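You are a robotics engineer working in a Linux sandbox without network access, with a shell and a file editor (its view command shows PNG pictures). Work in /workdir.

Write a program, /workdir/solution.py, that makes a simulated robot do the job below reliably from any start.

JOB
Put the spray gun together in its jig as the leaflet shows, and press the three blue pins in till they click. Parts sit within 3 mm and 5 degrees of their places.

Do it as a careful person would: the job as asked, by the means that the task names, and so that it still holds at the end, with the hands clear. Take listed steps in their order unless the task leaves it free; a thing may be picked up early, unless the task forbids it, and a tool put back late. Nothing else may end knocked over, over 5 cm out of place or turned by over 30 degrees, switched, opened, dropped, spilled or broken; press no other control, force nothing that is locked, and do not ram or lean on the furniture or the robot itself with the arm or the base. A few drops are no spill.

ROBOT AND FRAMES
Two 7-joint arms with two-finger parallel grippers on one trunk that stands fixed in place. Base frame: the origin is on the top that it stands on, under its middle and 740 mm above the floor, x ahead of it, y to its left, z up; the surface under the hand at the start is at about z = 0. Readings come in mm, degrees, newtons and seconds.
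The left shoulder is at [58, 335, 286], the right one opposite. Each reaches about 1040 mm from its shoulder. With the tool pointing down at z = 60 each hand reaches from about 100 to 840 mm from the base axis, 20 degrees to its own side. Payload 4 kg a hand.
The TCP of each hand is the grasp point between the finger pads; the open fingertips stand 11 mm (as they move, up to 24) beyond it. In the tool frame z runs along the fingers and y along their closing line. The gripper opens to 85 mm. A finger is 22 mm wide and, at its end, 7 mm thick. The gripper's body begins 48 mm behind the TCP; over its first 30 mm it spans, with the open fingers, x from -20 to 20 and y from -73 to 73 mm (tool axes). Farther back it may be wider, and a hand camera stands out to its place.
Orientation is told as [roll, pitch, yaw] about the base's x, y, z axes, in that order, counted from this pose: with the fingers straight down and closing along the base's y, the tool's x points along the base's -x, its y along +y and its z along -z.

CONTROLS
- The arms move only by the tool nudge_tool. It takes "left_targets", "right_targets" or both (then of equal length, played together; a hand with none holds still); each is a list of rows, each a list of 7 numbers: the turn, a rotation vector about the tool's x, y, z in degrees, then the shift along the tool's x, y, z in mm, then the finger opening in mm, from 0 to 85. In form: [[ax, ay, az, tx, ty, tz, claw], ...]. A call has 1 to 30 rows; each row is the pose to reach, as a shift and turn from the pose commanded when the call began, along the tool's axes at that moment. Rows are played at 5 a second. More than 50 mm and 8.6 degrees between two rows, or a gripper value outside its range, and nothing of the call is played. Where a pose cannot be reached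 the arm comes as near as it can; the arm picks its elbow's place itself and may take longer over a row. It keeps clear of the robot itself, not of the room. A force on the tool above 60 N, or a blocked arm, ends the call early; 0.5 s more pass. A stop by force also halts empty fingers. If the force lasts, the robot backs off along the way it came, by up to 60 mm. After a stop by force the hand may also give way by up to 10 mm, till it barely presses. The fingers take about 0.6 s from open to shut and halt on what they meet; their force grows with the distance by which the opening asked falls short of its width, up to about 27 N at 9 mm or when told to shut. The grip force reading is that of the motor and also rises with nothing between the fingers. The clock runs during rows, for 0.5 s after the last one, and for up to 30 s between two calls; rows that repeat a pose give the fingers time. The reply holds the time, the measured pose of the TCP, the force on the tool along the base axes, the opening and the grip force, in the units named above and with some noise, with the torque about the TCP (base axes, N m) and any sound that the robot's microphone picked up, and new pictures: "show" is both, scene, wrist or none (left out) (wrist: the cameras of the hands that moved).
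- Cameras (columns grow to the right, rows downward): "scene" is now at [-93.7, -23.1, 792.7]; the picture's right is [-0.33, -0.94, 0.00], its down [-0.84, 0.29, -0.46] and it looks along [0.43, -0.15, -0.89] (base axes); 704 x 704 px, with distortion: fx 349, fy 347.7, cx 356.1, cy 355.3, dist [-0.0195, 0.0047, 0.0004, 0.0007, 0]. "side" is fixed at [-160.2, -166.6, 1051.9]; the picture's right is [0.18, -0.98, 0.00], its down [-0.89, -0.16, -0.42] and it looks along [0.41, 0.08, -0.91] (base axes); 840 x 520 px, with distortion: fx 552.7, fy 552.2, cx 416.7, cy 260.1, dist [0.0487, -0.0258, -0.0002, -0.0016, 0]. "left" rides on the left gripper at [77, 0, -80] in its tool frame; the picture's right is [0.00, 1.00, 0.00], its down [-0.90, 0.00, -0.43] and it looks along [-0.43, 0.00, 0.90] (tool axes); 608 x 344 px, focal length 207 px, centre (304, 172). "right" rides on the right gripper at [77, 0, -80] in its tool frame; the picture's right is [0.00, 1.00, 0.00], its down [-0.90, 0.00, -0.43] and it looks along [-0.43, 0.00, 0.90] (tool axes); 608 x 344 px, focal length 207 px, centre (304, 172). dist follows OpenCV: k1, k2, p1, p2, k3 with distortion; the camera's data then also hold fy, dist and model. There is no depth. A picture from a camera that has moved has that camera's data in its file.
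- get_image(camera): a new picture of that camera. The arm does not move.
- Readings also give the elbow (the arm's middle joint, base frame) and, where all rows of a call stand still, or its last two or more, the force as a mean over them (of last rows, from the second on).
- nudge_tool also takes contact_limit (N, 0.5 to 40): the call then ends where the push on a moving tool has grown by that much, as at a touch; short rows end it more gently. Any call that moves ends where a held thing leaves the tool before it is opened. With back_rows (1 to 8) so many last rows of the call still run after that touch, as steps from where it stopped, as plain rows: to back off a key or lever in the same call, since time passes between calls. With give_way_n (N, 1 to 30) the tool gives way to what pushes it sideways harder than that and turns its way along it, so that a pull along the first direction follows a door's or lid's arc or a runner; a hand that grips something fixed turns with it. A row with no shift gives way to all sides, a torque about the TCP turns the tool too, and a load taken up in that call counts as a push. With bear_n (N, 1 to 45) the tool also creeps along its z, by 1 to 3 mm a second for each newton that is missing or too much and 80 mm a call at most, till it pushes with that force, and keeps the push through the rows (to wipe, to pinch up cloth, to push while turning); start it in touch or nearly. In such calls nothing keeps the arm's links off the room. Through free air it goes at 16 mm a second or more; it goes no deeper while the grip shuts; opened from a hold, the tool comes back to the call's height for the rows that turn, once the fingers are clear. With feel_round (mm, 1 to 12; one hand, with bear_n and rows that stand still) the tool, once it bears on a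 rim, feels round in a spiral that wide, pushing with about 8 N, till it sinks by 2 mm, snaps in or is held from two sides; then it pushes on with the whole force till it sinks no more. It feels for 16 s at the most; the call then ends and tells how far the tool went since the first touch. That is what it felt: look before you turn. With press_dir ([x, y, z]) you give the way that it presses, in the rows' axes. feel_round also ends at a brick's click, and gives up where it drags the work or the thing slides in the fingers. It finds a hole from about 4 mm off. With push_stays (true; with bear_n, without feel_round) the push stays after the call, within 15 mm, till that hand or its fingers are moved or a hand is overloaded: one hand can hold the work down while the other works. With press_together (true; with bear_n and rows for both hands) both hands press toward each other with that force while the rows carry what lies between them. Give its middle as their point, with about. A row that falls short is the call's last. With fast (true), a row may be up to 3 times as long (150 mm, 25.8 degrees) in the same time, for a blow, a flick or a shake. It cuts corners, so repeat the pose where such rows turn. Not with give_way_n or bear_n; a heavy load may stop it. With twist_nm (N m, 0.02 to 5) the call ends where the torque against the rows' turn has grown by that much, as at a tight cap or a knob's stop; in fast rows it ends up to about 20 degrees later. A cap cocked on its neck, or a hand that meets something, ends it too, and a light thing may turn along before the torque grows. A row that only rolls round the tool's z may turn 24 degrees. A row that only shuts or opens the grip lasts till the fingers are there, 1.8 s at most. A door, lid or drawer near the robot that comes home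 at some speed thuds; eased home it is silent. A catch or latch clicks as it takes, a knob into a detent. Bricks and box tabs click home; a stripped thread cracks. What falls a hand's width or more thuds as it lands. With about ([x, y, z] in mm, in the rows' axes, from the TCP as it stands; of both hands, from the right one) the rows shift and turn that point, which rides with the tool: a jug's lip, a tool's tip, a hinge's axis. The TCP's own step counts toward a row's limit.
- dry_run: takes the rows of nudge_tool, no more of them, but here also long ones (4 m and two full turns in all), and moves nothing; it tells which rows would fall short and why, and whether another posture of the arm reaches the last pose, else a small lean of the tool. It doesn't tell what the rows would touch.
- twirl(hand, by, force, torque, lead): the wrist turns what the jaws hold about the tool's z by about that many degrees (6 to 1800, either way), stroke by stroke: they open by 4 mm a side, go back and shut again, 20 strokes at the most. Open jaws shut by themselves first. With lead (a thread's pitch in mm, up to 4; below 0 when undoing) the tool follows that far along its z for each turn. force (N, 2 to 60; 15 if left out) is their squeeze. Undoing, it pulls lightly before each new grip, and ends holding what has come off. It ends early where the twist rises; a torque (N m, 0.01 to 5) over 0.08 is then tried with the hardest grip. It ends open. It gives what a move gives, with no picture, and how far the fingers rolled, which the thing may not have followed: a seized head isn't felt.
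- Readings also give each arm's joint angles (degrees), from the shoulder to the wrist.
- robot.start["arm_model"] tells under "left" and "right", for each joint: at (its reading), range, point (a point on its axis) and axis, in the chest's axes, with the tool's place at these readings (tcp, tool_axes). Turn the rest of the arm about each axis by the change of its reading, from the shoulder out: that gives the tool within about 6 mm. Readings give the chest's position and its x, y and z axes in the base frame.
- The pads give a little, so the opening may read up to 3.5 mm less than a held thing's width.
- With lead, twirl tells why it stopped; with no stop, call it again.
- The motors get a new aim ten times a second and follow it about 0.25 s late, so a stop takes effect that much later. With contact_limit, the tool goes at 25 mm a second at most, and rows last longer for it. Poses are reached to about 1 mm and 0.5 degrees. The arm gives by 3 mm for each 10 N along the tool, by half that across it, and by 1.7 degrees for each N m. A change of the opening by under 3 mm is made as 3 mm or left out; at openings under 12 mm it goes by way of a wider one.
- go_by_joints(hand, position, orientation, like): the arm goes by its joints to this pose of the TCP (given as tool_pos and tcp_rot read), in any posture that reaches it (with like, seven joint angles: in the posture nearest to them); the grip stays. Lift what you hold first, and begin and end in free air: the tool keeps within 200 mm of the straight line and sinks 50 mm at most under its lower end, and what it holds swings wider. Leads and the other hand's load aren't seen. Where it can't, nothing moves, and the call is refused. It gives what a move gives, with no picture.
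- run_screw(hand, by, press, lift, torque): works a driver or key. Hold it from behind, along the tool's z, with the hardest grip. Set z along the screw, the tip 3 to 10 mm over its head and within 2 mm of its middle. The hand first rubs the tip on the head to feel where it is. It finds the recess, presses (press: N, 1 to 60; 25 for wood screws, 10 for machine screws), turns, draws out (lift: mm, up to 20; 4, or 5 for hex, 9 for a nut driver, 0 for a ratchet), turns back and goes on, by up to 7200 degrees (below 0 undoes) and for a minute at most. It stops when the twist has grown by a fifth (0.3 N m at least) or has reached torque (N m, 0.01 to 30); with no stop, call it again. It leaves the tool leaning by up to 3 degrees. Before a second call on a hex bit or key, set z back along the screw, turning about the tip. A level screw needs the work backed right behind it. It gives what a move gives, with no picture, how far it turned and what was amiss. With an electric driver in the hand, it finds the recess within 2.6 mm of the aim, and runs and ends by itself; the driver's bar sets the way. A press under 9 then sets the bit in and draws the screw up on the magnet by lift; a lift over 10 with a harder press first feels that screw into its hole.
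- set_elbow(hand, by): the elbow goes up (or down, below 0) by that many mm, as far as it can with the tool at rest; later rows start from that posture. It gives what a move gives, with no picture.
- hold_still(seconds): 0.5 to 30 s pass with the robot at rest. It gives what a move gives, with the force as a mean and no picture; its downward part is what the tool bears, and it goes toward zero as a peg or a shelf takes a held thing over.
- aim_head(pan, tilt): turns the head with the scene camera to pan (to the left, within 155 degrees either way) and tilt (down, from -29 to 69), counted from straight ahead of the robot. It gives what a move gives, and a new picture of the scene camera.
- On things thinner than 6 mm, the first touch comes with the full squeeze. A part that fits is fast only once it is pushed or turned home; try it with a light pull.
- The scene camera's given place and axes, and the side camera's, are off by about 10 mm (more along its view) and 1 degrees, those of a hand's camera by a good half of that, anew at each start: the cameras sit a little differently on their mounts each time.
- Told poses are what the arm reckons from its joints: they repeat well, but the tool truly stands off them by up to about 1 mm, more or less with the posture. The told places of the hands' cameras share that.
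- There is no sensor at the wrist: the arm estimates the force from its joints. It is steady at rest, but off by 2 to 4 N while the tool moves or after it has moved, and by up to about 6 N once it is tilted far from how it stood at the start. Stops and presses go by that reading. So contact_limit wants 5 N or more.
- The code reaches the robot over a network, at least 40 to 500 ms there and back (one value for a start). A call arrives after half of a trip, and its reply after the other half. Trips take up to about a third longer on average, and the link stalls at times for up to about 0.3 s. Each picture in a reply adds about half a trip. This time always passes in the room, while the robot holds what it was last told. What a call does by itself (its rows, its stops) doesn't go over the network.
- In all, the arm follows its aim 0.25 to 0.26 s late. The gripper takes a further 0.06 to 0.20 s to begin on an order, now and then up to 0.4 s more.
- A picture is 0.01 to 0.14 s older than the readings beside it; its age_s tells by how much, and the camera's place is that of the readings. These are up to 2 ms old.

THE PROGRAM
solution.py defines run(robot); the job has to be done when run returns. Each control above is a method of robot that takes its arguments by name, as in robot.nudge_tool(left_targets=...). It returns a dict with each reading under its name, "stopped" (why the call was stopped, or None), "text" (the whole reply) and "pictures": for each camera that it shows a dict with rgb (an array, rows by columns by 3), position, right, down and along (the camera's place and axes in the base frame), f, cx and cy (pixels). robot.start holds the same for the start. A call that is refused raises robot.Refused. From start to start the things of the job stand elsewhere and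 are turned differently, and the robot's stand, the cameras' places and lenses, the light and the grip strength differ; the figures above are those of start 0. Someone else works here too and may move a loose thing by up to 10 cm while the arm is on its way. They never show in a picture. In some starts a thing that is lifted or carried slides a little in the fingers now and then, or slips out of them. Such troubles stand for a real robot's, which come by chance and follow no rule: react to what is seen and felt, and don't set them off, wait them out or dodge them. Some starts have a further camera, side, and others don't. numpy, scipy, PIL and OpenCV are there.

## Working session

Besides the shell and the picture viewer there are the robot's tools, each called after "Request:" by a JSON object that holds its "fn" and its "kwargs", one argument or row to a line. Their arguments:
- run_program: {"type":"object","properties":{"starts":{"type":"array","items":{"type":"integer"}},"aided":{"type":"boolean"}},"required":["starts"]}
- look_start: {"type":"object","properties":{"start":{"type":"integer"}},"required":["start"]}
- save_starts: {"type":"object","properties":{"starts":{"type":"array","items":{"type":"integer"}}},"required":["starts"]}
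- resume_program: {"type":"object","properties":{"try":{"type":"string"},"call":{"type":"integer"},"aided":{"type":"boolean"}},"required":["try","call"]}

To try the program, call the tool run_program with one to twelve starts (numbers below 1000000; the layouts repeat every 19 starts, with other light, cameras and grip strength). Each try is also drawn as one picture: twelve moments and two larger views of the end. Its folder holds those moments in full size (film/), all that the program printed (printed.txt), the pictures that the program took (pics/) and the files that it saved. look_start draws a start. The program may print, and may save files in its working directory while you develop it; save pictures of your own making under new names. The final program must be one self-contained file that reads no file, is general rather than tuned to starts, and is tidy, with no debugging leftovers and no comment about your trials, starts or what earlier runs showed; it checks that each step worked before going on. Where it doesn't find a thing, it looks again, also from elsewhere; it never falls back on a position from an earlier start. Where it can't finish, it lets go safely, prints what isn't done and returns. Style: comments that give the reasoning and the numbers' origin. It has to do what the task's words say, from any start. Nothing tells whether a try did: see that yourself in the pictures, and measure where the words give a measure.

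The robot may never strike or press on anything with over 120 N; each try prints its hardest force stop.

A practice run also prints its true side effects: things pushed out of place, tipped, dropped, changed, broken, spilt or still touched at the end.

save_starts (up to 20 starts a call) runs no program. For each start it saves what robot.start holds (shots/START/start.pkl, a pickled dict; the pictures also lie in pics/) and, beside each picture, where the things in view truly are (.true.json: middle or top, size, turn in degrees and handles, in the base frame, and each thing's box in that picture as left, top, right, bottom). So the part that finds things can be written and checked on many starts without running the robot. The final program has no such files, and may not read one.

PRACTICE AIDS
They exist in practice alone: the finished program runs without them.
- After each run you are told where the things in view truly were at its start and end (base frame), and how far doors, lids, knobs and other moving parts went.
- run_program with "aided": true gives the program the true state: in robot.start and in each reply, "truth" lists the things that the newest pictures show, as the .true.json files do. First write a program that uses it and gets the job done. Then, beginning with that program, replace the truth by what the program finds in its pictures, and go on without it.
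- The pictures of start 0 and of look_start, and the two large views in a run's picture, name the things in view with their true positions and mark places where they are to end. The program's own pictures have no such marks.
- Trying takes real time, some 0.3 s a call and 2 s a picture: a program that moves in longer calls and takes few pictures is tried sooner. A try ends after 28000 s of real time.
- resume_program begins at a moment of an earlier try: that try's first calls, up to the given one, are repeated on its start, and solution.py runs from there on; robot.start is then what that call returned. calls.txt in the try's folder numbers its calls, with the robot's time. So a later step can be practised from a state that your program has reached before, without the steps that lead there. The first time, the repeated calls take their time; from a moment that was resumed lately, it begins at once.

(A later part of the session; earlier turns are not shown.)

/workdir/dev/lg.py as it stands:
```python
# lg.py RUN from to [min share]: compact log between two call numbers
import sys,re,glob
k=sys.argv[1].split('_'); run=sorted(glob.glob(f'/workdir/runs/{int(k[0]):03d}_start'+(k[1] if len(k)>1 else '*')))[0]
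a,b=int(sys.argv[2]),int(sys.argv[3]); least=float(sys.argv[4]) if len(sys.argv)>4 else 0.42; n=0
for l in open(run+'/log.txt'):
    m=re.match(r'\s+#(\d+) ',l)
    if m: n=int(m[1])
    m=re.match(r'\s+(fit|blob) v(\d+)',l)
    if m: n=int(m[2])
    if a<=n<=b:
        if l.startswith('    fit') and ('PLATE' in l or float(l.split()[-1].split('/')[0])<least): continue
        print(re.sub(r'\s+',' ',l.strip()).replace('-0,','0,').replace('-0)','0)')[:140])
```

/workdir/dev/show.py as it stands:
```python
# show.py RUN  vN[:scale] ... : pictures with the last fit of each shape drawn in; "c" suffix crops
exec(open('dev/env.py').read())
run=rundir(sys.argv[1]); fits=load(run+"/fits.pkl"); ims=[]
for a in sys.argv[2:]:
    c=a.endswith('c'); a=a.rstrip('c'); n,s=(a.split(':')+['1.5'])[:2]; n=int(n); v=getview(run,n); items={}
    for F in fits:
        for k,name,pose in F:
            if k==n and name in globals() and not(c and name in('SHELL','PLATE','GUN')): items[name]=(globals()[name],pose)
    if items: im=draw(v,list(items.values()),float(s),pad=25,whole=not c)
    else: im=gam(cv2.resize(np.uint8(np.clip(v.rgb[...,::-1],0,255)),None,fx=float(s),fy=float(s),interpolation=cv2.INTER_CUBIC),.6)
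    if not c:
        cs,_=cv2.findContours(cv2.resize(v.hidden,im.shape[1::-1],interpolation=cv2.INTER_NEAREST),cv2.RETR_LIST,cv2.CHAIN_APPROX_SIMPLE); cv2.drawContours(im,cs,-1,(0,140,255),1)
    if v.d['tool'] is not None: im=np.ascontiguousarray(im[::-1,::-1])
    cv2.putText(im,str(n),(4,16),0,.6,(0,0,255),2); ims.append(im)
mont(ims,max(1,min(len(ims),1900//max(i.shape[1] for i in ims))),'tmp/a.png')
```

Request:
{"fn": "run_program", "kwargs": {
  "starts": [66,67,68,69,70,71],
  "aided": true
}}

```text
start 66: the program ran to its end; ended at 1082 s after 395 calls; force stops 0; side effects: none; picture: runs/030_start66/film.png
truly, at the start (base frame, mm): safety catch middle [146.0, -152.0, 10.0], turned 37.0 degrees; trigger middle [296.0, -15.0, 10.0], turned -97.0 degrees; gun valve middle [377.0, -5.0, 10.0], turned -90.0 degrees; gun cover middle [228.0, -461.0, 7.0], turned 86.0 degrees; trigger spring middle [370.0, 94.0, 25.0], turned -81.0 degrees; push pin middle [173.0, -51.0, 6.0], turned 41.0 degrees; push pin middle [140.0, 121.0, 6.0], turned 151.0 degrees; push pin middle [211.0, -177.0, 6.0], turned 175.0 degrees; leaflet middle [605.0, -297.0, 133.0], turned -87.0 degrees; pump manifold middle [440.0, 280.0, 28.0], turned -90.0 degrees; parts block middle [348.0, 90.0, 11.0], turned -81.0 degrees; gun shell middle [364.0, -249.0, 20.0], turned -90.0 degrees; plunger seal middle [340.0, 227.0, 5.0], turned -90.0 degrees; plunger seal middle [340.0, 291.0, 5.0], turned -90.0 degrees; brass ring middle [270.0, 227.0, 5.0], turned -90.0 degrees; brass ring middle [270.0, 291.0, 5.0], turned -90.0 degrees
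truly, at the end (base frame, mm): safety catch middle [298.0, -276.0, 19.0], turned -90.0 degrees; trigger middle [226.0, 58.0, 10.0], turned -22.0 degrees; gun valve middle [375.0, -8.0, 10.0], turned -88.0 degrees; gun cover middle [228.0, -461.0, 7.0], turned 86.0 degrees; trigger spring middle [370.0, 94.0, 25.0], turned -81.0 degrees; push pin middle [173.0, -51.0, 6.0], turned 41.0 degrees; push pin middle [140.0, 121.0, 6.0], turned 151.0 degrees; push pin middle [211.0, -177.0, 6.0], turned 175.0 degrees; parts block middle [348.0, 90.0, 11.0], turned -81.0 degrees; pump manifold middle [440.0, 280.0, 28.0], turned -90.0 degrees; plunger seal middle [340.0, 227.0, 5.0], turned -90.0 degrees; plunger seal middle [340.0, 291.0, 5.0], turned -90.0 degrees; brass ring middle [270.0, 227.0, 5.0], turned -90.0 degrees; brass ring middle [270.0, 291.0, 5.0], turned -90.0 degrees; plunger seal middle [340.0, 355.0, 5.0], turned -90.0 degrees; brass ring middle [270.0, 355.0, 5.0], turned -90.0 degrees
#39 DROP safe. | #61 the fingers don't get down to the safety catch. | #115 DROP trig. | #160 the fingers didn't close on the trigger. | #186 the other hand met something on its way to the trigger. | #212 the fingers didn't close on the trigger. | #237 the other hand met something on its way to the trigger. | #264 the fingers didn't close on the trigger. | #289 the other hand met something on its way to the trigger. | #332 the trigger doesn't go down to its place. | #355 the fingers didn't close on the trigger. | #381 the other hand met something on its way to the trigger. | #388 Not done: trigger, spring, valve, cover, pin 1, pin 2, pin 3. [1082s]

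start 67: the program ran to its end; ended at 467 s after 185 calls; force stops 0; side effects: none; picture: runs/030_start67/film.png
truly, at the start (base frame, mm): safety catch middle [392.0, 200.0, 10.0], turned -9.0 degrees; trigger middle [159.0, -68.0, 10.0], turned -46.0 degrees; gun valve middle [373.0, 37.0, 10.0], turned -92.0 degrees; gun cover middle [326.0, -462.0, 7.0], turned -158.0 degrees; trigger spring middle [410.0, 73.0, 25.0], turned -109.0 degrees; push pin middle [93.0, 57.0, 6.0], turned 153.0 degrees; push pin middle [214.0, 219.0, 6.0], turned 30.0 degrees; push pin middle [499.0, -112.0, 6.0], turned -65.0 degrees; leaflet middle [629.0, -200.0, 133.0], turned -90.0 degrees; pump manifold middle [440.0, 330.0, 28.0], turned -90.0 degrees; gun shell middle [364.0, -199.0, 20.0], turned -90.0 degrees; plunger seal middle [340.0, 277.0, 5.0], turned -90.0 degrees; plunger seal middle [340.0, 341.0, 5.0], turned -90.0 degrees; brass ring middle [270.0, 277.0, 5.0], turned -90.0 degrees; parts block middle [389.0, 80.0, 11.0], turned -109.0 degrees; brass ring middle [270.0, 341.0, 5.0], turned -90.0 degrees
truly, at the end (base frame, mm): safety catch middle [298.0, -225.0, 19.0], turned -90.0 degrees; trigger middle [355.0, -197.0, 20.0], turned -91.0 degrees; gun valve middle [373.0, 37.0, 10.0], turned -92.0 degrees; gun cover middle [326.0, -462.0, 7.0], turned -158.0 degrees; trigger spring middle [405.0, -172.0, 15.0], turned -90.0 degrees; push pin middle [93.0, 57.0, 6.0], turned 153.0 degrees; push pin middle [214.0, 219.0, 6.0], turned 30.0 degrees; push pin middle [499.0, -112.0, 6.0], turned -65.0 degrees; ceramic plunger middle [340.0, 735.0, 20.0], turned -90.0 degrees; ceramic plunger middle [340.0, 793.0, 20.0], turned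 -90.0 degrees; ceramic plunger middle [340.0, 851.0, 20.0], turned -90.0 degrees; brass ring middle [270.0, 405.0, 5.0], turned -90.0 degrees; plunger seal middle [340.0, 405.0, 5.0], turned -90.0 degrees
#33 DROP safe. | #63 DROP trig. | #96 DROP spri. | #109 DRAG spring | #116 DRAG spring | #124 DRAG spring | #132 DRAG spring | #142 DRAG spring | #150 DRAG spring | #152 no hand can take the spring as it lies. | #156 no hand can take the spring as it lies. | #160 no hand can take the spring as it lies. | #164 no hand can take the spring as it lies. | #168 no hand can take the spring as it lies. | #172 no hand can take the spring as it lies. | #176 no hand can take the spring as it lies. | #180 no hand can take the spring as it lies. | #184 no hand can take the spring as it lies. | #185 Not done: spring, valve, cover, pin 1, pin 2, pin 3. [467s]

start 68: the program ran to its end; ended at 1679 s after 613 calls; force stops 0; side effects: none; picture: runs/030_start68/film.png
truly, at the start (base frame, mm): safety catch middle [169.0, 239.0, 10.0], turned 97.0 degrees; trigger middle [369.0, 120.0, 10.0], turned -109.0 degrees; gun valve middle [382.0, 137.0, 10.0], turned -88.0 degrees; gun cover middle [362.0, -406.0, 7.0], turned 16.0 degrees; trigger spring middle [422.0, 232.0, 25.0], turned -90.0 degrees; push pin middle [103.0, -11.0, 6.0], turned 32.0 degrees; push pin middle [238.0, 254.0, 6.0], turned 95.0 degrees; push pin middle [211.0, 81.0, 6.0], turned -19.0 degrees; pump manifold middle [440.0, 430.0, 28.0], turned -90.0 degrees; gun shell middle [364.0, -99.0, 20.0], turned -90.0 degrees; plunger seal middle [340.0, 505.0, 5.0], turned -90.0 degrees; plunger seal middle [340.0, 441.0, 5.0], turned -90.0 degrees; leaflet middle [629.0, 670.0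, 133.0], turned -90.0 degrees; leaflet middle [607.0, -135.0, 133.0], turned -89.0 degrees; plunger seal middle [340.0, 377.0, 5.0], turned -90.0 degrees; brass ring middle [270.0, 505.0, 5.0], turned -90.0 degrees
truly, at the end (base frame, mm): safety catch middle [298.0, -125.0, 19.0], turned -90.0 degrees; trigger middle [354.0, -98.0, 20.0], turned -90.0 degrees; gun valve middle [350.0, -77.0, 20.0], turned -90.0 degrees; gun cover middle [365.0, -98.0, 27.0], turned -90.0 degrees; trigger spring middle [421.0, -78.0, 20.0], turned -90.0 degrees; push pin middle [298.0, -176.0, 25.0], turned -62.0 degrees; push pin middle [424.0, -25.0, 25.0], turned -127.0 degrees; push pin middle [428.0, -161.0, 25.0], turned 113.0 degrees; brass ring middle [270.0, 505.0, 5.0], turned -90.0 degrees; plunger seal middle [340.0, 505.0, 5.0], turned -90.0 degrees; brass ring middle [270.0, 441.0, 5.0], turned -90.0 degrees; plunger seal middle [340.0, 441.0, 5.0], turned -90.0 degrees; brass ring middle [270.0, 377.0, 5.0], turned -90.0 degrees
#25 DROP safe. | #51 stopped (right hand): the held thing left the tool. | #105 DROP trig. | #146 the trigger doesn't go down to its place. | #163 stopped (right hand): the held thing left the tool. | #200 the trigger doesn't go down to its place. | #239 the trigger doesn't go down to its place. | #303 DROP spri. | #344 DROP valv. | #376 DROP cove. | #407 the pin 1 slipped out of the fingers. | #427 DROP pin . | #437 the fingers didn't close on the pin 1. | #446 DRAG pin 1 | #478 stopped (right hand): the held thing left the tool. | #494 stopped (right hand): the held thing left the tool. | #527 DROP pin . | #573 DROP pin . | #612 The spray gun is put together. [1679s]

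start 69: the program ran to its end; ended at 642 s after 246 calls; force stops 0; side effects: sg pin0 on the floor; picture: runs/030_start69/film.png
truly, at the start (base frame, mm): safety catch middle [622.0, 123.0, 10.0], turned -6.0 degrees; trigger middle [791.0, 228.0, 10.0], turned 121.0 degrees; gun valve middle [745.0, -77.0, 10.0], turned -180.0 degrees; gun cover middle [209.0, 59.0, 7.0], turned -157.0 degrees; trigger spring middle [797.0, -57.0, 25.0], turned 167.0 degrees; push pin middle [712.0, 146.0, 6.0], turned 131.0 degrees; push pin middle [617.0, -83.0, 7.0], turned -30.0 degrees; push pin middle [716.0, -264.0, 6.0], turned -115.0 degrees; leaflet middle [465.0, -318.0, 133.0], turned -177.0 degrees; gun shell middle [501.0, -64.0, 20.0], turned -180.0 degrees
truly, at the end (base frame, mm): safety catch middle [474.0, 3.0, 20.0], turned 179.0 degrees; trigger middle [503.0, -53.0, 20.0], turned 179.0 degrees; gun valve middle [523.0, -48.0, 20.0], turned 180.0 degrees; gun cover middle [425.0, -44.0, 30.0], turned 175.0 degrees; trigger spring middle [523.0, -120.0, 20.0], turned 0.0 degrees; push pin middle [763.0, 354.0, -726.0], turned -64.0 degrees; push pin middle [617.0, -83.0, 7.0], turned -29.0 degrees; push pin middle [716.0, -264.0, 6.0], turned -115.0 degrees; leaflet middle [465.0, -318.0, 133.0], turned -177.0 degrees; gun shell middle [502.0, -64.0, 20.0], turned -180.0 degrees
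#28 DROP safe. | #71 DROP trig. | #127 stopped (right hand): the held thing left the tool. | #152 DROP valv. | #189 DROP cove. | #198 the fingers don't get down to the cover. | #208 the fingers don't get down to the cover. | #211 stopped (right hand): the arm was blocked (upper arm on something outs | #217 the cover isn't where it was. | #225 the fingers don't get down to the cover. | #228 stopped (right hand): the arm was blocked (upper arm on something outs | #230 stopped (right hand): the arm was blocked (upper arm on something outs | #236 the cover isn't where it was. | #244 the cover isn't where it was. | #246 Not done: cover, pin 1, pin 2, pin 3. [642s]

start 70: the program ran to its end; ended at 1407 s after 465 calls; force stops 0; side effects: none; picture: runs/030_start70/film.png
truly, at the start (base frame, mm): safety catch middle [44.0, -84.0, 10.0], turned -141.0 degrees; trigger middle [196.0, 31.0, 10.0], turned -88.0 degrees; gun valve middle [278.0, 64.0, 10.0], turned -90.0 degrees; gun cover middle [244.0, -521.0, 7.0], turned 177.0 degrees; trigger spring middle [328.0, 126.0, 25.0], turned -85.0 degrees; push pin middle [146.0, 92.0, 6.0], turned -65.0 degrees; push pin middle [147.0, 202.0, 6.0], turned 81.0 degrees; push pin middle [75.0, 75.0, 6.0], turned -35.0 degrees; leaflet middle [503.0, -209.0, 133.0], turned -91.0 degrees; pump manifold middle [340.0, 330.0, 28.0], turned -90.0 degrees; parts block middle [306.0, 124.0, 11.0], turned -85.0 degrees; gun shell middle [264.0, -199.0, 20.0], turned -90.0 degrees; plunger seal middle [240.0, 277.0, 5.0], turned -90.0 degrees; plunger seal middle [240.0, 341.0, 5.0], turned -90.0 degrees; leaflet middle [529.0, 570.0, 133.0], turned -90.0 degrees; plunger seal middle [240.0, 405.0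, 5.0], turned -90.0 degrees
truly, at the end (base frame, mm): safety catch middle [197.0, -226.0, 19.0], turned -90.0 degrees; trigger middle [254.0, -198.0, 20.0], turned -91.0 degrees; gun valve middle [249.0, -177.0, 20.0], turned -90.0 degrees; gun cover middle [264.0, -199.0, 27.0], turned -90.0 degrees; trigger spring middle [319.0, -179.0, 20.0], turned -90.0 degrees; push pin middle [323.0, -125.0, 25.0], turned 130.0 degrees; push pin middle [197.0, -277.0, 25.0], turned 54.0 degrees; push pin middle [327.0, -261.0, 25.0], turned 52.0 degrees; ceramic plunger middle [240.0, 735.0, 20.0], turned -90.0 degrees; ceramic plunger middle [240.0, 793.0, 20.0], turned -90.0 degrees; ceramic plunger middle [240.0, 851.0, 20.0], turned -90.0 degrees; brass ring middle [170.0, 405.0, 5.0], turned -90.0 degrees; plunger seal middle [240.0, 405.0, 5.0], turned -90.0 degrees; leaflet middle [529.0, 570.0, 133.0], turned -90.0 degrees; brass ring middle [170.0, 341.0, 5.0], turned -90.0 degrees
#43 DROP safe. | #70 DROP trig. | #152 DROP spri. | #180 NODRAG spring | #180 no hand can take the spring as it lies. | #188 the spring isn't where it was. | #200 DRAG spring | #252 DROP valv. | #286 DROP cove. | #331 DROP pin . | #369 DROP pin . | #422 DROP pin . | #464 The spray gun is put together. [1407s]

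start 71: the program ran to its end; ended at 1372 s after 454 calls; force stops 0; side effects: none; picture: runs/030_start71/film.png
truly, at the start (base frame, mm): safety catch middle [396.0, 206.0, 10.0], turned -64.0 degrees; trigger middle [166.0, -6.0, 10.0], turned -68.0 degrees; gun valve middle [327.0, 45.0, 10.0], turned -90.0 degrees; gun cover middle [276.0, -560.0, 7.0], turned 9.0 degrees; trigger spring middle [337.0, 131.0, 25.0], turned -91.0 degrees; push pin middle [72.0, 143.0, 6.0], turned -137.0 degrees; push pin middle [81.0, 93.0, 6.0], turned -180.0 degrees; push pin middle [561.0, 31.0, 6.0], turned -162.0 degrees; leaflet middle [563.0, -228.0, 133.0], turned -86.0 degrees; pump manifold middle [390.0, 330.0, 28.0], turned -90.0 degrees; leaflet middle [579.0, 570.0, 133.0], turned -90.0 degrees; gun shell middle [314.0, -199.0, 20.0], turned -90.0 degrees; plunger seal middle [290.0, 277.0, 5.0], turned -90.0 degrees; plunger seal middle [290.0, 341.0, 5.0], turned -90.0 degrees; plunger seal middle [290.0, 405.0, 5.0], turned -90.0 degrees; parts block middle [315.0, 131.0, 11.0], turned -91.0 degrees
truly, at the end (base frame, mm): safety catch middle [248.0, -225.0, 19.0], turned -91.0 degrees; trigger middle [304.0, -197.0, 20.0], turned -91.0 degrees; gun valve middle [299.0, -176.0, 20.0], turned -91.0 degrees; gun cover middle [314.0, -198.0, 27.0], turned -90.0 degrees; trigger spring middle [370.0, -178.0, 20.0], turned -90.0 degrees; push pin middle [374.0, -125.0, 25.0], turned 136.0 degrees; push pin middle [247.0, -276.0, 25.0], turned 146.0 degrees; push pin middle [377.0, -261.0, 25.0], turned 32.0 degrees; ceramic plunger middle [290.0, 793.0, 20.0], turned -90.0 degrees; ceramic plunger middle [290.0, 851.0, 20.0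], turned -90.0 degrees; brass ring middle [220.0, 405.0, 5.0], turned -90.0 degrees; plunger seal middle [290.0, 405.0, 5.0], turned -90.0 degrees
#44 DROP safe. | #81 the trigger isn't where it was. | #92 DROP trig. | #119 DROP spri. | #188 DROP valv. | #199 stopped (right hand): the held thing left the tool. | #236 DROP cove. | #251 the cover doesn't go down to its place. | #278 the cover doesn't go down to its place. | #319 DROP pin . | #359 DROP pin . | #407 DROP pin . | #450 The spray gun is put together. [1371s]
```

```bash
cd /workdir; python3 dev/lg.py 30_66 113 192 0.5 | cut -c1-135
```

```text
#113 296s l nu (337.7,-92.2,84.5|169,17,-8) gap 26.0 F[1, 2, 2]
TRUTH trigger [318, -99, 19, 160, 90]
#114 298s l nu (338.4,-91.7,85.1|169,0,0) gap 0.0 F[1, 0, 2]
#115 299s l nu (338.4,-91.7,85.1|169,0,0) gap 0.0 F[2, 0, 2]
Setback: DROP trig.
#116 300s l nu (337.8,-91.9,84.5|169,0,0) gap 6.0 F[1, 1, 1]
#117 303s l nu (337.5,-92.2,129.8|169,0,0) gap 85.2 F[2, 1, 0]
===== trigger at call 117
options (316.1,-39.8,0.0|[0. 0. 0.]) 120 lD0:2.6 rD0:3.4 lD1:4.3 lD3:4.5 rub 7.5
#118 307s l go (286.3,-75.8,127.1|150,0,25) q[101,29,40,121,-11,16,-27]
fit v119 TRIGGER [-1.9 1.2 0. -0. -0. 0.4] 0.69/163
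fit v119 TRIGGER [ 4.1 -1.3 10.7 2.4 7.1 0.8] 1.00/171
fit v119 TRIGGER [ 0. -0. 0. 0. 0. 0.] 1.00/171
fit v119 TRIGGER [ 0.9 -0.3 -0. 0. 0. 1. ] 1.00/171
fit v119 TRIGGER [ 4. -1.4 1. 2.4 7.4 0.9] 0.99/171
fit v119 TRIGGER [-3.5 1.3 -0. 0. 0. 0.9] 0.86/181
fit v119 TRIGGER [ 3.5 -1.4 -9.2 2.9 8.6 0.8] 1.00/171
fit v119 TRIGGER [ 0. -0. -0. 0. 0. -0.] 1.00/171
fit v119 TRIGGER [ 11.2 -4.2 -23.2 2.6 8.3 0.8] 1.00/170
fit v119 TRIGGER [ 0. -0. -0. 0. 0. -0.] 1.00/170
fit v119 TRIGGER [ 2. -0.2 0. 0. -0. -1.1] 0.69/166
fit v119 TRIGGER [ 3.5 -1.3 7.5 2. 9.5 -0.6] 0.99/171
fit v119 TRIGGER [-0. 0. 0. 0. 0. -0.] 0.99/171
fit v119 TRIGGER [ 1.4 -0.5 0. 0. 0. -0.6] 0.91/171
fit v119 TRIGGER [ 3.8 -1.6 -1.6 2.8 10.9 -0.6] 0.99/170
fit v119 TRIGGER [ 4.5 -1.8 -0. 0. 0. -0.7] 0.81/181
fit v119 TRIGGER [ 3.8 -1.7 -11. 3.1 11.7 -0.6] 0.99/170
fit v119 TRIGGER [ 0. -0. -0. 0. 0. 0.] 0.99/170
fit v119 TRIGGER [-3.6 0.3 -0. -0. -0. -0.3] 0.51/195
fit v119 TRIGGER [ 4.1 -2.5 -16.2 3.6 6.8 0.8] 0.92/179
fit v119 TRIGGER [ 0. -0. -0. 0. 0. -0.] 0.92/179
options (264.4,-90.5,26.1|[-49.8 82.1 59.7]) 0 lF59:13.8 lF61:16.0 rF59:16.4 lF60:17.3 rub 0.0
#120 317s l go (291.4,-90.4,86.2|-20,0,7) q[47,43,-18,90,9,54,134]
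fit v121 TRIGGER [0.5 0.3 0.1 0. 0. 0. ] 0.96/188
fit v119 TRIGGER+TRIGGER [ 0.2 0.2 -0.2 1. 0.5 -0.2] 1.00/171 0.98/185
fit v119 TRIGGER+TRIGGER [ 0.1 0.1 -12.1 1.1 0.5 -0.2] 1.00/171 0.98/185
fit v119 TRIGGER+TRIGGER [ 0.3 0.4 11.8 0.9 0.6 -0.2] 1.00/171 0.98/185
#122 322s l nu (289.9,-89.1,41.2|-20,0,8) gap 32.8 F[1, -1, 1]
#123 323s l nu (289.9,-89.1,41.1|-20,0,7) gap 18.8 F[1, -1, 1]
TRUTH trigger [318, -99, 19, 156, 91]
#124 325s l nu (289.4,-89.2,87.6|-20,0,7) gap 18.8 F[2, -1, 1] off[-0.3 0.4 0.4]
TRUTH trigger [317, -99, 66, 156, 91]
#125 329s l go (304.9,-57.3,91.8|55,11,25) q[30,43,-17,98,-20,51,96] off[-0.5 0.2 1.2]
TRUTH trigger [313, -37, 62, -147, 101]
#126 333s l go (481.7,12.7,97.0|180,45,0) q[4,44,-14,109,-68,38,46] off[-1.2 -0.3 1.1]
TRUTH trigger [449, 0, 84, -85, 136]
fit v127 TRIGGER [-0.8 0.2 0.5 0.2 0.5 0.2] 0.98/124
#128 335s r nu (172.6,-640.3,340.4|-70,0,0) gap 29.6 F[1, 0, -1]
#129 339s r go (332.0,-223.1,196.3|-14,32,-5) q[-78,39,-98,138,29,30,128]
#130 341s r go (397.1,-56.9,138.1|8,44,-6) q[-34,55,-69,124,28,15,147]
#131 345s r nu (397.0,-15.0,95.8|8,44,-6) gap 29.6 F[-2, 0, 0]
#132 346s r nu (396.9,-14.7,95.7|8,44,-6) gap 16.8 F[-2, -1, 0]
#133 348s l nu (481.7,12.0,96.9|180,45,0) gap 34.8 F[1, 2, 2] off[-0.4 -0.6 -1.7]
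#134 350s l nu (481.7,54.6,139.7|180,45,0) gap 34.8 F[2, 2, 1]
#135 354s l go (337.1,327.9,233.2|170,24,0) q[29,14,63,118,-30,76,57]
#136 357s l go (173.0,640.3,340.0|160,0,0) q[7,14,96,99,-14,82,111]
#137 363s r go (356.0,-4.7,140.8|-7,33,-5) q[-9,34,-56,130,79,7,60] off[ 0.9 2.4 -0.1]
TRUTH trigger [409, -5, 128, -101, 146]
#138 367s r go (232.5,25.2,126.2|-53,0,0) q[37,31,-39,110,26,47,38] off[0.7 1.7 0. ]
TRUTH trigger [261, -18, 108, -147, 180]
#139 368s r go (232.1,24.5,75.3|-53,0,0) q[40,36,-34,114,32,39,33] off[0.2 1.7 0. ]
TRUTH trigger [261, -19, 57, -147, 180]
#140 371s r nu (232.5,24.8,28.0|-53,0,0) gap 16.8 F[0, 1, 1] off[ 0.2 1.2 -0.3]
TRUTH trigger [261, -19, 10, -147, 180]
lower trigger short -0.2
#141 373s r nu (232.5,24.8,28.0|-53,0,0) gap 22.8 F[0, 1, 0] off[ 0.2 1.2 -0.3]
#142 375s r nu (232.8,24.1,73.0|-53,0,0) gap 85.2 F[0, 0, 0]
options (285.7,-65.9,0.0|[ -0. -0. -150.]) 120 rD0:0.4 rD2:2.5 rD3:2.9 rD5:4.3 rub 0.0
#143 379s r go (276.9,-49.6,127.2|-60,0,25) q[-1,30,-43,124,-10,30,91]
fit v144 TRIGGER [-0.9 -0.3 0. -0. 0. -0.9] 0.80/137
fit v144 TRIGGER [-0.4 -1.2 1.6 2.7 3.7 -0.8] 0.84/137
fit v144 TRIGGER [-1.1 0.4 0.1 -0. 0. -0.3] 0.96/137
fit v144 TRIGGER [-1.3 0.5 1.3 -1.6 -0. -0.4] 0.98/137
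options (232.3,25.3,19.1|[ 50.6 -172.7 0. ]) 0 rF71:13.5 rF68:13.6 rF72:16.0 rF70:16.1 rub 0.0
#145 384s r go (245.0,8.8,71.6|-57,0,0) q[37,36,-34,116,33,38,30]
fit v146 TRIGGER [ 0.1 -0.4 -0.1 0. -0. 0. ] 0.92/162
fit v144 TRIGGER+TRIGGER [ 0. -0.2 0.4 0.5 0.4 0. ] 0.98/137 0.93/162
fit v144 TRIGGER+TRIGGER [ 0.2 -0.1 -11.5 0.5 0.5 0. ] 0.97/137 0.93/161
fit v144 TRIGGER+TRIGGER [-0.2 -0.4 12.3 0.4 0.4 0. ] 0.98/137 0.93/162
#147 389s r nu (245.1,8.6,26.6|-57,0,0) gap 26.0 F[1, 0, 1]
#148 390s r nu (245.6,8.6,26.7|-57,0,0) gap 12.0 F[0, 0, 1]
TRUTH trigger [257, -20, 10, -154, 180]
TRUTH gun valve [375, -8, 10, -88, 0]
#149 392s r nu (245.4,8.2,74.8|-57,0,0) gap 12.0 F[0, 0, -1] off[ 1.7 -3.9 -0.4]
TRUTH trigger [257, -20, 58, -154, 180]
#150 397s r go (136.8,-98.8,120.7|183,-4,-51) q[24,42,-15,117,-23,66,-19] off[ 1.9 -3.8 -0.4]
TRUTH trigger [105, -95, 134, 88, 128]
#151 403s r go (418.3,-17.6,181.7|0,90,0) q[-1,60,-2,121,-90,88,-89] off[ 1.1 -4. -0.5]
TRUTH trigger [449, -1, 176, -179, 90]
#153 404s l nu (173.2,640.2,339.8|160,0,0) gap 29.6 F[1, 2, 1]
#154 409s l go (450.2,168.0,271.9|160,0,0) q[69,29,72,94,-28,78,27]
#155 412s l go (502.5,78.1,203.9|178,60,-8) q[9,43,16,98,-69,83,45]
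#156 414s l go (503.4,77.8,178.7|187,89,-12) q[-2,62,9,104,-86,99,69]
#157 418s l nu (504.1,21.8,177.6|188,89,-12) gap 30.0 F[3, 10, -1]
TRUTH trigger [450, -6, 176, -175, 91]
#158 420s l nu (503.6,21.8,176.5|187,89,-12) gap 0.0 F[3, 11, 1]
TRUTH trigger [450, -7, 178, -180, 91]
#159 421s l nu (503.7,20.2,177.9|187,90,-12) gap 35.6 F[2, 8, 0]
TRUTH trigger [449, -6, 176, 180, 91]
#160 423s l nu (502.8,77.8,178.1|187,90,-12) gap 34.8 F[1, 3, 0]
TRUTH trigger [448, -3, 176, 179, 90]
Setback: the fingers didn't close on the trigger.
REFUSED go_by_joints [ 118. -113. 114.] [ 25. 44. -30. 116. -8. 65. 32.] go_by_joints was refused: it found no way there; nothing moved
#161 430s r go (101.3,-101.8,123.0|226,-39,-44) q[20,49,-27,116,-17,66,12] off[ 1.9 -3.4 -3.8]
TRUTH trigger [78, -120, 138, 115, 117]
#162 435s r go (189.2,-20.5,84.1|-2,-10,8) q[40,37,-35,113,21,50,91] off[ 1.7 -3.5 -4. ]
TRUTH trigger [217, -29, 68, -98, 170]
#163 437s r go (191.5,45.9,74.3|30,0,0) q[46,37,-35,113,33,40,108] off[ 2. -3.9 -2.9]
TRUTH trigger [220, 56, 60, -66, 175]
#164 440s r nu (191.4,45.4,29.4|30,0,1) gap 12.0 F[0, -2, 6] off[ 1.6 -3.5 -3. ]
TRUTH trigger [220, 56, 15, -66, 175]
lower trigger short 2.3
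#165 442s r nu (191.2,45.2,29.3|30,0,1) gap 17.6 F[0, -2, 1] off[ 1.7 -4.3 1.8]
TRUTH trigger [220, 55, 10, -67, 180]
#166 445s r nu (191.7,45.6,71.9|30,0,0) gap 85.2 F[0, 1, 0]
===== trigger at call 166
options (174.8,33.1,19.0|[155.9 -90. -0. ]) 120 rF71:13.5 rF68:13.7 rF69:16.0 rF72:16.4 rub 0.0
#167 449s l go (503.0,77.2,246.1|163,12,-2) q[41,32,32,80,-29,77,11]
#168 454s l go (279.3,458.8,313.8|160,0,0) q[63,25,126,113,-20,83,88]
#169 457s l go (172.6,640.1,340.0|160,0,0) q[7,14,95,99,-14,83,111]
#170 460s r go (253.9,59.9,126.9|0,0,25) q[32,44,-31,90,0,64,122]
fit v171 TRIGGER [-2.8 -0.5 0. -0. 0. 0.1] 0.81/136
fit v171 TRIGGER [-1.9 -0.5 1.3 -4. 1.9 0.1] 0.85/136
fit v171 TRIGGER [-0.5 -0.7 0.1 0. -0. -0.8] 0.98/136
fit v171 TRIGGER [-0.4 -0.2 1.1 3.1 1.9 -0.9] 0.98/139
options (171.1,33.6,19.1|[-150.2 99.1 0. ]) 0 rF71:13.5 rF68:13.6 rF69:16.0 rF72:16.3 rub 0.0
#172 463s r go (189.4,43.5,72.4|23,0,0) q[57,34,-19,114,18,36,115]
fit v173 TRIGGER [ 0.8 0.4 -0.1 0. 0. 0. ] 0.89/164
fit v171 TRIGGER+TRIGGER [ 0.3 0.2 0.8 0.7 0.9 -0. ] 0.99/136 0.90/161
fit v171 TRIGGER+TRIGGER [ 0.3 0.1 -11.1 0.5 0.9 -0. ] 0.99/138 0.91/163
fit v171 TRIGGER+TRIGGER [ 0.3 0.4 12.7 0.8 0.9 -0. ] 0.99/136 0.89/161
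#174 467s r nu (190.1,44.3,27.0|23,0,0) gap 25.6 F[1, -2, 0]
#175 468s r nu (190.2,44.4,27.2|23,0,0) gap 12.0 F[1, -1, 1]
TRUTH trigger [220, 51, 10, -73, 179]
#176 470s r nu (190.2,44.3,74.7|23,0,0) gap 12.0 F[0, -1, -1] off[ 1.6 -4. 0.1]
TRUTH trigger [220, 51, 57, -73, 179]
#177 478s r go (132.3,-49.6,128.3|200,-29,-46) q[25,43,-15,117,-33,65,7] off[ 1. -3.6 -0.5]
TRUTH trigger [100, -55, 142, 94, 125]
#178 485s r go (418.6,-17.8,181.6|0,90,0) q[-1,60,-1,121,-90,89,-89] off[ 1.2 -4. 0.1]
TRUTH trigger [449, 0, 176, 178, 90]
#180 486s l nu (172.6,640.1,340.0|160,0,0) gap 30.0 F[2, 1, 2]
#181 491s l go (449.6,168.4,272.4|160,0,0) q[69,30,73,94,-29,78,28]
#182 495s l go (502.8,78.0,204.8|178,60,-8) q[6,42,13,98,-68,81,44]
TRUTH trigger [449, 0, 176, 180, 90]
#183 497s l go (503.0,78.4,178.0|187,89,-12) q[-2,62,9,105,-86,99,70]
#184 501s l nu (504.6,24.9,177.7|188,89,-12) gap 30.0 F[1, 5, 1] TOUCH
TRUTH trigger [450, -6, 175, -172, 91]
#185 502s l nu (504.6,25.0,177.7|188,89,-12) gap 34.8 F[1, 5, 1]
#186 504s l nu (504.0,84.7,177.9|188,89,-12) gap 34.8 F[1, 5, -1]
Setback: the other hand met something on its way to the trigger.
#187 512s r go (170.1,-36.4,105.5|221,-16,-28) q[38,38,-18,109,-12,60,-5] off[ 1.9 -3.7 -1.2]
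TRUTH trigger [140, -53, 107, 122, 146]
#188 515s r go (205.6,88.4,74.9|-60,0,0) q[60,37,-16,105,15,40,36] off[ 1.9 -3.7 -0.7]
TRUTH trigger [216, 60, 58, -156, 178]
#189 519s r nu (205.7,88.6,27.8|-60,0,0) gap 12.0 F[1, 0, 2] off[ 1.7 -3.8 -0.9]
TRUTH trigger [216, 60, 11, -156, 179]
lower trigger short 0.1
#190 520s r nu (205.8,88.3,27.1|-60,0,0) gap 17.6 F[1, 0, 0] off[ 2. -3.8 -0.6]
#191 522s r nu (206.0,88.5,72.4|-60,0,1) gap 84.8 F[0, 0, 0]
===== trigger at call 191
options (193.1,105.2,19.0|[ 46.6 -173.9 -0. ]) 120 rF71:13.6 rF68:15.7 rF72:16.0 rF73:16.6 rub 0.0
#192 527s l go (504.0,84.7,246.5|164,12,-2) q[41,32,32,80,-28,77,12]
```

```bash
cd /workdir && python3 dev/lg.py 30_67 94 153 0.5 | grep -v "^fit\|coil.* 0\.[0-3]\|ring" | cut -c1-135; python3 dev/show.py 30_67 152:2.2
```

```text
#94 238s r nu (420.3,-178.0,81.5|270,3,6) gap 24.4 F[0, 2, 1]
#95 240s r nu (419.8,-178.6,81.9|270,0,0) gap 0.0 F[1, 1, -1]
#96 241s r nu (419.8,-178.6,82.0|270,0,0) gap 0.0 F[1, 0, -1]
Setback: DROP spri.
#97 242s r nu (419.8,-178.6,82.0|270,0,0) gap 5.9 F[1, 1, -1]
#98 245s r nu (419.7,-178.5,126.8|270,0,0) gap 85.1 F[2, 0, 2]
#99 248s r go (420.0,-213.1,75.8|270,0,25) q[-35,43,-47,121,12,26,76]
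options (419.8,-178.7,5.5|[0. 0. 0.]) 120 rD0:0.5 rD1:0.5 lD0:8.2 lD1:8.2 rub 89.7
#101 251s r go (420.0,-213.5,62.1|-90,0,25) q[-34,44,-46,122,13,23,76]
blob v102 coil (403.9,-169.2,15.5|[ -0. -0. -90.]) moved [-2.8 -0.2] 0.7
options (403.9,-169.2,15.5|[ -0. -0. -90.]) 0 rF76:37.5 rF81:37.5 rF13:40.3 rF48:40.3 rub 9.9
#103 257s r go (416.7,-202.6,68.2|236,0,19) q[-8,30,-22,132,-22,7,68]
#104 260s r go (414.0,-191.5,73.9|202,0,12) q[35,27,18,130,-37,14,39]
#105 265s r go (407.5,-168.9,85.2|135,0,0) q[59,36,50,118,-40,44,-29]
#106 267s r nu (407.7,-168.9,85.3|135,0,0) gap 0.0 F[1, 0, 0]
#107 271s r nu (407.9,-169.5,44.2|135,0,0) gap 0.0 F[0, 0, 2] TOUCH
#108 276s r nu (421.6,-142.2,36.9|135,0,0) gap 0.0 F[3, -2, 2]
#109 279s r nu (419.9,-141.1,81.1|135,0,0) gap 85.1 F[0, 0, 2]
dragged from (403.9,-169.2,15.5|[ -0. -0. -90.]) to (409.9,-141.2,15.5|[ -0. -0. -90.])
options (409.9,-141.2,15.5|[ -0. -0. -90.]) 120 rD1:1.6 rD0:1.6 lD1:8.8 lD0:8.8 rub 15.9
#110 282s r go (380.0,-123.9,71.7|150,0,25) q[88,40,50,127,-16,19,-62]
blob v111 coil (403.3,-161.9,15.5|[ -0. -0. -90.]) moved [-0.2 0.6] 0.77
options (403.3,-161.9,15.5|[ -0. -0. -90.]) 0 lF86:37.3 lF89:37.5 lF90:38.9 lF93:39.1 rub 4.2
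#112 287s r go (407.5,-161.5,85.8|90,0,0) q[52,33,36,117,-30,40,-86]
#113 289s r nu (407.4,-161.5,85.5|90,0,0) gap 0.0 F[0, 1, -1]
#114 293s r nu (407.2,-162.3,44.2|90,0,0) gap 0.0 F[0, 1, 2] TOUCH
#115 296s r nu (408.0,-173.7,44.2|90,0,0) gap 0.0 F[1, 2, 6]
#116 299s r nu (407.2,-176.3,86.7|90,0,0) gap 85.1 F[-2, 0, 0]
dragged from (403.3,-161.9,15.5|[ -0. -0. -90.]) to (403.3,-175.9,15.5|[ -0. -0. -90.])
options (403.3,-175.9,15.5|[ -0. -0. -90.]) 120 rD1:5.0 rD0:9.8 lD0:12.5 lD1:12.5 rub 27.3
#117 302s r go (385.8,-145.9,71.7|120,0,25) q[72,39,33,117,7,36,-110]
blob v118 coil (403.6,-176.0,15.5|[ -0. -0. -90.]) moved [-0.2 -0.9] 0.7
options (403.6,-176.0,15.5|[ -0. -0. -90.]) 0 rF80:41.9 rF77:43.6 rF94:47.3 rF42:50.1 rub 10.0
#119 308s r go (396.5,-161.2,79.2|172,0,12) q[34,26,1,128,25,18,-64]
#120 311s r go (407.7,-175.9,84.9|225,0,0) q[-11,40,-52,116,45,46,-22]
#121 313s r nu (407.4,-175.8,85.4|225,0,0) gap 0.0 F[1, 0, 0]
#122 318s r nu (407.9,-175.8,44.0|225,0,0) gap 0.0 F[0, -1, 0] TOUCH
#123 320s r nu (407.9,-163.1,44.1|225,0,0) gap 0.0 F[-1, -2, 4]
#124 324s r nu (407.9,-162.1,87.4|225,0,0) gap 85.1 F[0, -2, 0]
dragged from (403.6,-176.0,15.5|[ -0. -0. -90.]) to (403.6,-162.0,15.5|[ -0. -0. -90.])
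options (403.6,-162.0,15.5|[ -0. -0. -90.]) 120 rD1:6.8 rD0:10.4 lD0:14.2 lD1:14.2 rub 36.5
#125 329s r go (403.1,-196.4,71.6|-90,0,25) q[-39,49,-58,124,36,26,51]
options (404.1,-165.4,15.5|[ -0. -0. -90.]) 0 lF86:36.4 lF89:36.6 lF82:39.5 lF85:39.7 rub 1.9
#127 334s r go (404.5,-185.7,76.5|240,0,17) q[-16,32,-38,130,34,13,12]
#128 338s r go (408.0,-165.4,85.3|180,0,0) q[12,31,-18,116,16,36,-41]
#129 340s r nu (408.0,-165.4,85.3|180,0,0) gap 0.0 F[0, 0, 0]
#130 344s r nu (408.6,-165.3,44.0|180,0,0) gap 0.0 F[0, 1, 8]
#131 348s r nu (420.1,-151.8,41.4|180,0,0) gap 0.0 F[0, 0, 1]
#132 351s r nu (419.4,-151.1,85.9|180,0,0) gap 85.1 F[-1, -1, 1]
dragged from (404.1,-165.4,15.5|[ -0. -0. -90.]) to (410.1,-151.4,15.5|[ -0. -0. -90.])
options (410.1,-151.4,15.5|[ -0. -0. -90.]) 120 rD1:6.3 rD0:8.5 lD0:13.6 lD1:13.6 rub 14.9
#133 354s r go (393.6,-139.9,76.7|160,0,17) q[56,29,20,127,16,18,-74]
#134 356s r go (380.3,-134.2,71.9|150,0,25) q[78,35,36,128,16,18,-92]
blob v135 coil (403.3,-162.9,15.5|[ -0. -0. -90.]) moved [-0.2 -1.3] 0.75
options (403.3,-162.9,15.5|[ -0. -0. -90.]) 0 lF86:40.7 lF89:40.9 rF52:46.0 lF82:46.1 rub 3.4
#136 363s r go (386.2,-139.9,75.0|183,0,20) q[40,26,1,135,77,12,-112]
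#137 366s r go (391.6,-145.6,76.7|216,0,15) q[-4,32,-41,131,69,20,-59]
#138 374s r go (407.3,-162.8,85.5|-45,0,0) q[-8,40,-49,115,43,45,68]
#139 376s r nu (407.3,-162.8,85.3|-45,0,0) gap 0.0 F[0, 1, 0]
#140 381s r nu (407.2,-163.2,44.1|-45,0,0) gap 0.0 F[-1, 0, 2] TOUCH
#141 383s r nu (407.7,-176.9,44.2|-45,0,0) gap 0.0 F[3, 3, 3]
#142 386s r nu (407.1,-177.3,87.5|-45,0,0) gap 85.1 F[0, -1, 1]
dragged from (403.3,-162.9,15.5|[ -0. -0. -90.]) to (403.3,-176.9,15.5|[ -0. -0. -90.])
options (403.3,-176.9,15.5|[ -0. -0. -90.]) 120 rD1:8.8 rD0:13.6 lD0:16.3 lD1:16.3 rub 27.3
#143 390s r go (420.9,-207.5,71.8|-60,0,25) q[-27,47,-44,109,10,44,103]
blob v144 coil (404.5,-174.8,15.5|[ -0. -0. -90.]) moved [-2.2 -0.9] 0.64
options (404.5,-174.8,15.5|[ -0. -0. -90.]) 0 rF80:50.7 rF77:52.4 rF94:54.1 rF42:59.1 rub 12.5
#145 394s r go (409.9,-186.1,80.4|-80,0,8) q[2,31,-19,118,3,31,80]
#146 396s r go (403.9,-174.8,85.7|-90,0,0) q[23,28,-1,118,1,34,65]
#147 398s r nu (404.0,-174.8,85.6|-90,0,0) gap 0.0 F[1, -1, 0]
#148 403s r nu (405.0,-174.5,44.2|-90,0,0) gap 0.0 F[-1, -2, 2] TOUCH
#149 405s r nu (405.7,-161.8,43.9|-90,0,0) gap 0.0 F[1, -5, 8]
#150 409s r nu (404.8,-160.6,87.5|-90,0,0) gap 85.1 F[0, 1, -1]
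dragged from (404.5,-174.8,15.5|[ -0. -0. -90.]) to (404.5,-160.8,15.5|[ -0. -0. -90.])
options (404.5,-160.8,15.5|[ -0. -0. -90.]) 120 rD0:18.3 lD0:19.7 lD1:19.7 rD1:19.8 rub 42.3
#151 412s r go (404.6,-195.6,72.0|270,0,25) q[-25,38,-35,124,-12,22,97]
blob v152 coil (405.0,-171.7,15.5|[ 0. 0. -88.5]) moved [-1.8 0.5] 0.62
options (405.0,-171.7,15.5|[ 0. 0. -88.5]) 0 rF94:50.0 rF76:50.3 rF81:52.0 lF76:53.9 rub 5.7
#153 416s r go (419.9,-213.0,75.8|270,0,25) q[-27,38,-35,122,-11,26,98]
```

View /workdir/tmp/a.png

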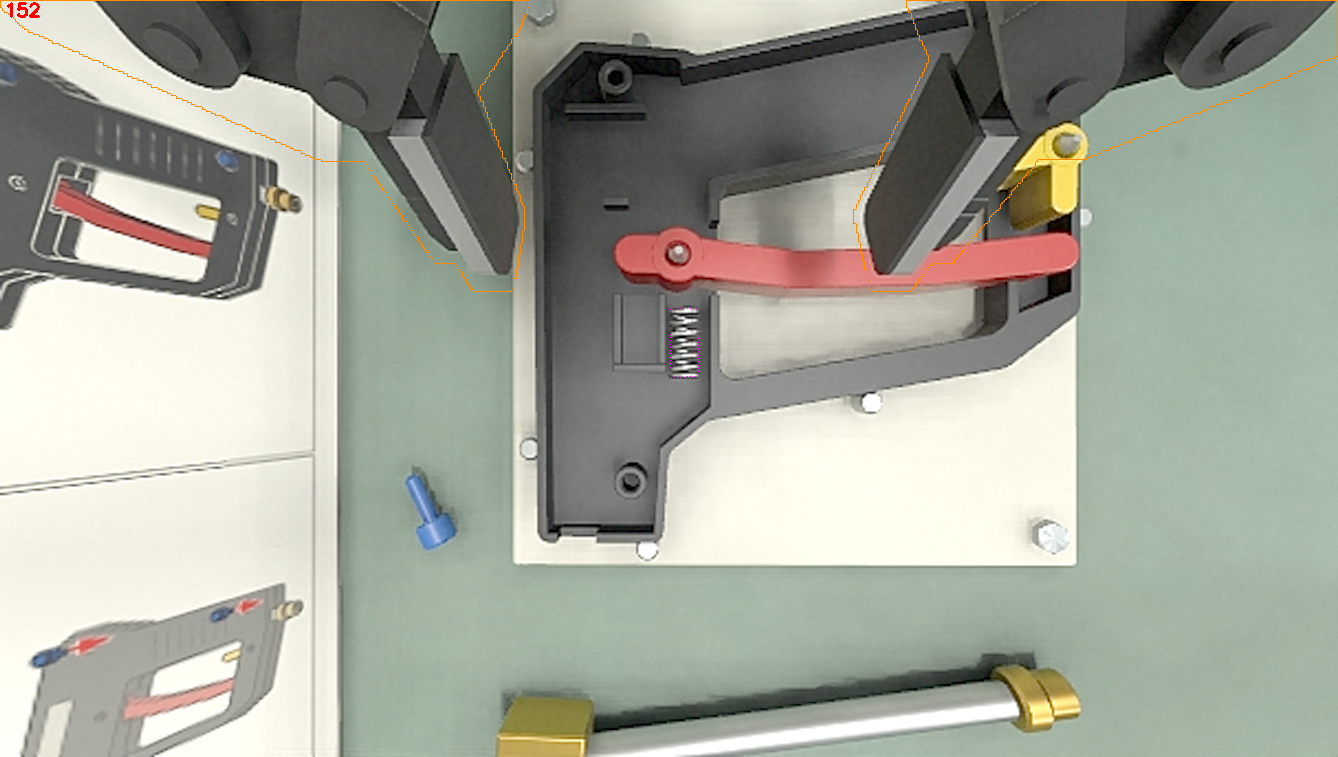

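```bash
cd /workdir && grep -n "TRUTH push pin" runs/030_start69/log.txt | head; python3 dev/lg.py 30_69 186 232 0.6 | cut -c1-150
```

```text
125:      TRUTH push pin [930, 75, 6, -112, 90]
127:      TRUTH push pin [1033, 414, -159, 110, 67]
129:      TRUTH push pin [763, 354, -726, -64, 179]
#186 501s r go (367.5,-44.9,71.8|108,0,0) q[56,34,19,111,-18,37,-98] off[-1.3 -0.6 0.3]
TRUTH gun cover [419, -30, 55, -174, 0]
#187 503s r nu (408.1,-59.6,71.9|105,1,0) gap 58.7 F[1, 2, 1]
TRUTH gun cover [427, -46, 31, 175, 17]
#188 504s r nu (408.3,-59.2,80.2|105,0,0) gap 0.0 F[-1, 1, 1]
#189 505s r nu (408.4,-59.3,80.1|105,0,0) gap 0.0 F[0, 1, 1]
Setback: DROP cove.
#190 506s r nu (408.4,-59.2,80.1|105,0,0) gap 5.9 F[-1, 1, 1]
#191 509s r nu (407.8,-59.5,124.6|105,0,0) gap 85.1 F[1, 1, 1]
===== cover at call 191
#192 512s r go (484.4,-36.7,165.8|120,0,25) q[57,40,15,81,16,67,-112]
sits cover False
options (459.3,-48.4,0.0|[0. 0. 0.]) 120 rF3:14.2 rF8:14.2 rF13:15.2 rF18:15.2 rub 46.7
#194 513s r go (443.2,-19.4,146.1|120,0,25) q[62,40,15,85,15,64,-117]
options (502.9,-65.4,7.2|[ -0.9 -1.2 180. ]) 0 rF4:23.5 rF10:23.5 rF3:24.1 rF8:24.1 rub 3.8
#196 516s r go (447.1,-63.4,76.3|102,0,15) q[52,42,14,93,4,52,-121]
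#198 519s r nu (448.1,-66.4,53.9|102,0,15) gap 58.4 F[-1, 1, 3] TOUCH
Setback: the fingers don't get down to the cover.
#199 522s r nu (446.9,-62.2,97.8|102,0,15) gap 85.1 F[-1, 2, 0]
===== cover at call 199
#200 524s r go (484.5,-35.6,166.1|120,0,25) q[57,41,16,80,15,67,-111]
sits cover False
options (502.5,-64.6,7.4|[ -0.2 0.1 179.9]) 120 rF18:17.5 rF13:17.6 rF8:19.1 rF15:19.2 rub 33.1
#202 525s r go (484.5,-35.5,153.4|120,0,25) q[58,42,16,81,15,66,-112]
options (502.7,-64.8,7.2|[ -0.4 -0.6 180. ]) 0 rF8:27.3 rF9:28.0 rF11:28.5 rF7:28.5 rub 4.1
#204 535s r go (448.9,-72.8,74.8|-78,0,0) q[14,42,-30,100,27,46,45]
options (502.8,-64.1,7.4|[ 0.3 0.4 179.8]) 0 rF11:28.0 rF7:28.1 rF12:29.2 rF9:29.6 rub 2.9
#206 539s r go (453.5,-90.7,76.4|-79,0,30) q[-7,43,-28,108,-20,32,104]
TRUTH gun cover [425, -46, 31, 175, 17]
#208 542s r nu (452.0,-83.6,58.0|-78,0,30) gap 58.4 F[1, 1, 3] TOUCH
Setback: the fingers don't get down to the cover.
#209 545s r nu (448.7,-85.6,99.5|-77,0,30) gap 85.1 F[2, 3, 0]
TRUTH gun cover [425, -44, 30, 175, 17]
===== cover at call 209
#210 547s r go (453.7,-88.6,102.6|-78,0,30) q[-8,40,-29,107,-19,36,102] stopped (right hand): the arm was blocked (upper arm on something ou
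#211 548s r nu (453.5,-88.7,151.9|-78,0,30) gap 85.1 F[0, 1, -1]
TRAVEL FAILED 209 (501.0,-99.1,165.7|270,0,25) stopped (right hand): the arm was blocked (upper arm on something outside)
Setback: stopped (right hand): the arm was blocked (upper arm on something outside).
===== cover at call 211
#212 550s r go (501.1,-99.3,165.3|-90,0,25) q[-1,32,-20,99,-19,45,87]
sits cover False
options (503.0,-64.5,7.3|[ -0.2 -0.5 179.9]) 120 rF18:19.5 rF13:19.6 rF15:21.2 rF19:21.2 rub 37.2
#214 552s r go (501.6,-98.1,153.0|-90,0,25) q[0,33,-19,100,-20,43,89]
fit v215 COVER+LABEL [ 3.8 3.7 -0. -0. -0. -1.3] 0.22/357 0.77/52
options (502.6,-64.6,6.9|[ 0.2 -0.3 179.9]) 0 rF5:30.1 rF7:30.7 rF9:32.2 lF5:33.0 rub 1.7
#216 562s r go (451.4,-81.6,76.2|102,0,-15) q[33,37,16,107,-39,42,-68]
Setback: the cover isn't where it was.
===== cover at call 217
#218 566s r go (471.6,-47.4,165.8|150,0,25) q[72,34,36,99,7,45,-78]
sits cover False
options (502.6,-64.6,6.9|[ 0.2 -0.3 179.9]) 120 rF18:21.5 rF13:21.6 rF15:23.2 rF19:23.2 rub 34.3
#220 567s r go (472.4,-47.7,152.6|150,0,25) q[72,35,35,100,6,43,-78]
options (503.0,-64.6,7.1|[ -0.3 -0.7 179.9]) 0 rF8:39.6 rF10:40.4 rF9:41.2 lF8:41.6 rub 5.1
#222 573s r go (458.4,-63.0,104.2|232,0,10) q[10,36,-32,106,28,36,-5]
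#223 576s r go (448.9,-71.9,74.6|-79,0,0) q[14,42,-30,100,28,45,44]
#225 579s r nu (449.5,-71.2,54.6|-78,0,0) gap 58.4 F[-1, 0, 2] TOUCH
Setback: the fingers don't get down to the cover.
#226 582s r nu (449.1,-71.4,99.4|-79,0,0) gap 85.1 F[0, 2, 1]
===== cover at call 226
#227 585s r go (498.2,-91.6,166.2|-89,0,25) q[-9,35,-35,99,-6,43,75] stopped (right hand): the arm was blocked (upper arm on something outsi
#228 587s r nu (498.5,-92.9,215.4|-89,0,25) gap 85.1 F[1, 1, 0]
TRAVEL FAILED 226 (501.2,-98.5,165.9|270,0,25) stopped (right hand): the arm was blocked (upper arm on something outside)
Setback: stopped (right hand): the arm was blocked (upper arm on something outside).
===== cover at call 228
#229 589s r go (500.2,-93.3,194.3|-89,0,25) q[-7,32,-31,97,-10,48,78] stopped (right hand): the arm was blocked (upper arm on something outs
#230 591s r nu (499.7,-93.6,244.8|-89,0,25) gap 85.1 F[0, 1, 1]
TRAVEL FAILED 228 (501.2,-98.5,165.9|270,0,25) stopped (right hand): the arm was blocked (upper arm on something outside)
Setback: stopped (right hand): the arm was blocked (upper arm on something outside).
===== cover at call 230
#231 593s r go (501.1,-98.6,165.4|-90,0,25) q[0,32,-20,99,-20,45,88]
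sits cover False
options (502.9,-64.0,7.3|[ 0.4 0.4 179.8]) 120 rF18:23.7 rF13:23.7 rF15:25.3 rF19:25.3 rub 40.0
```

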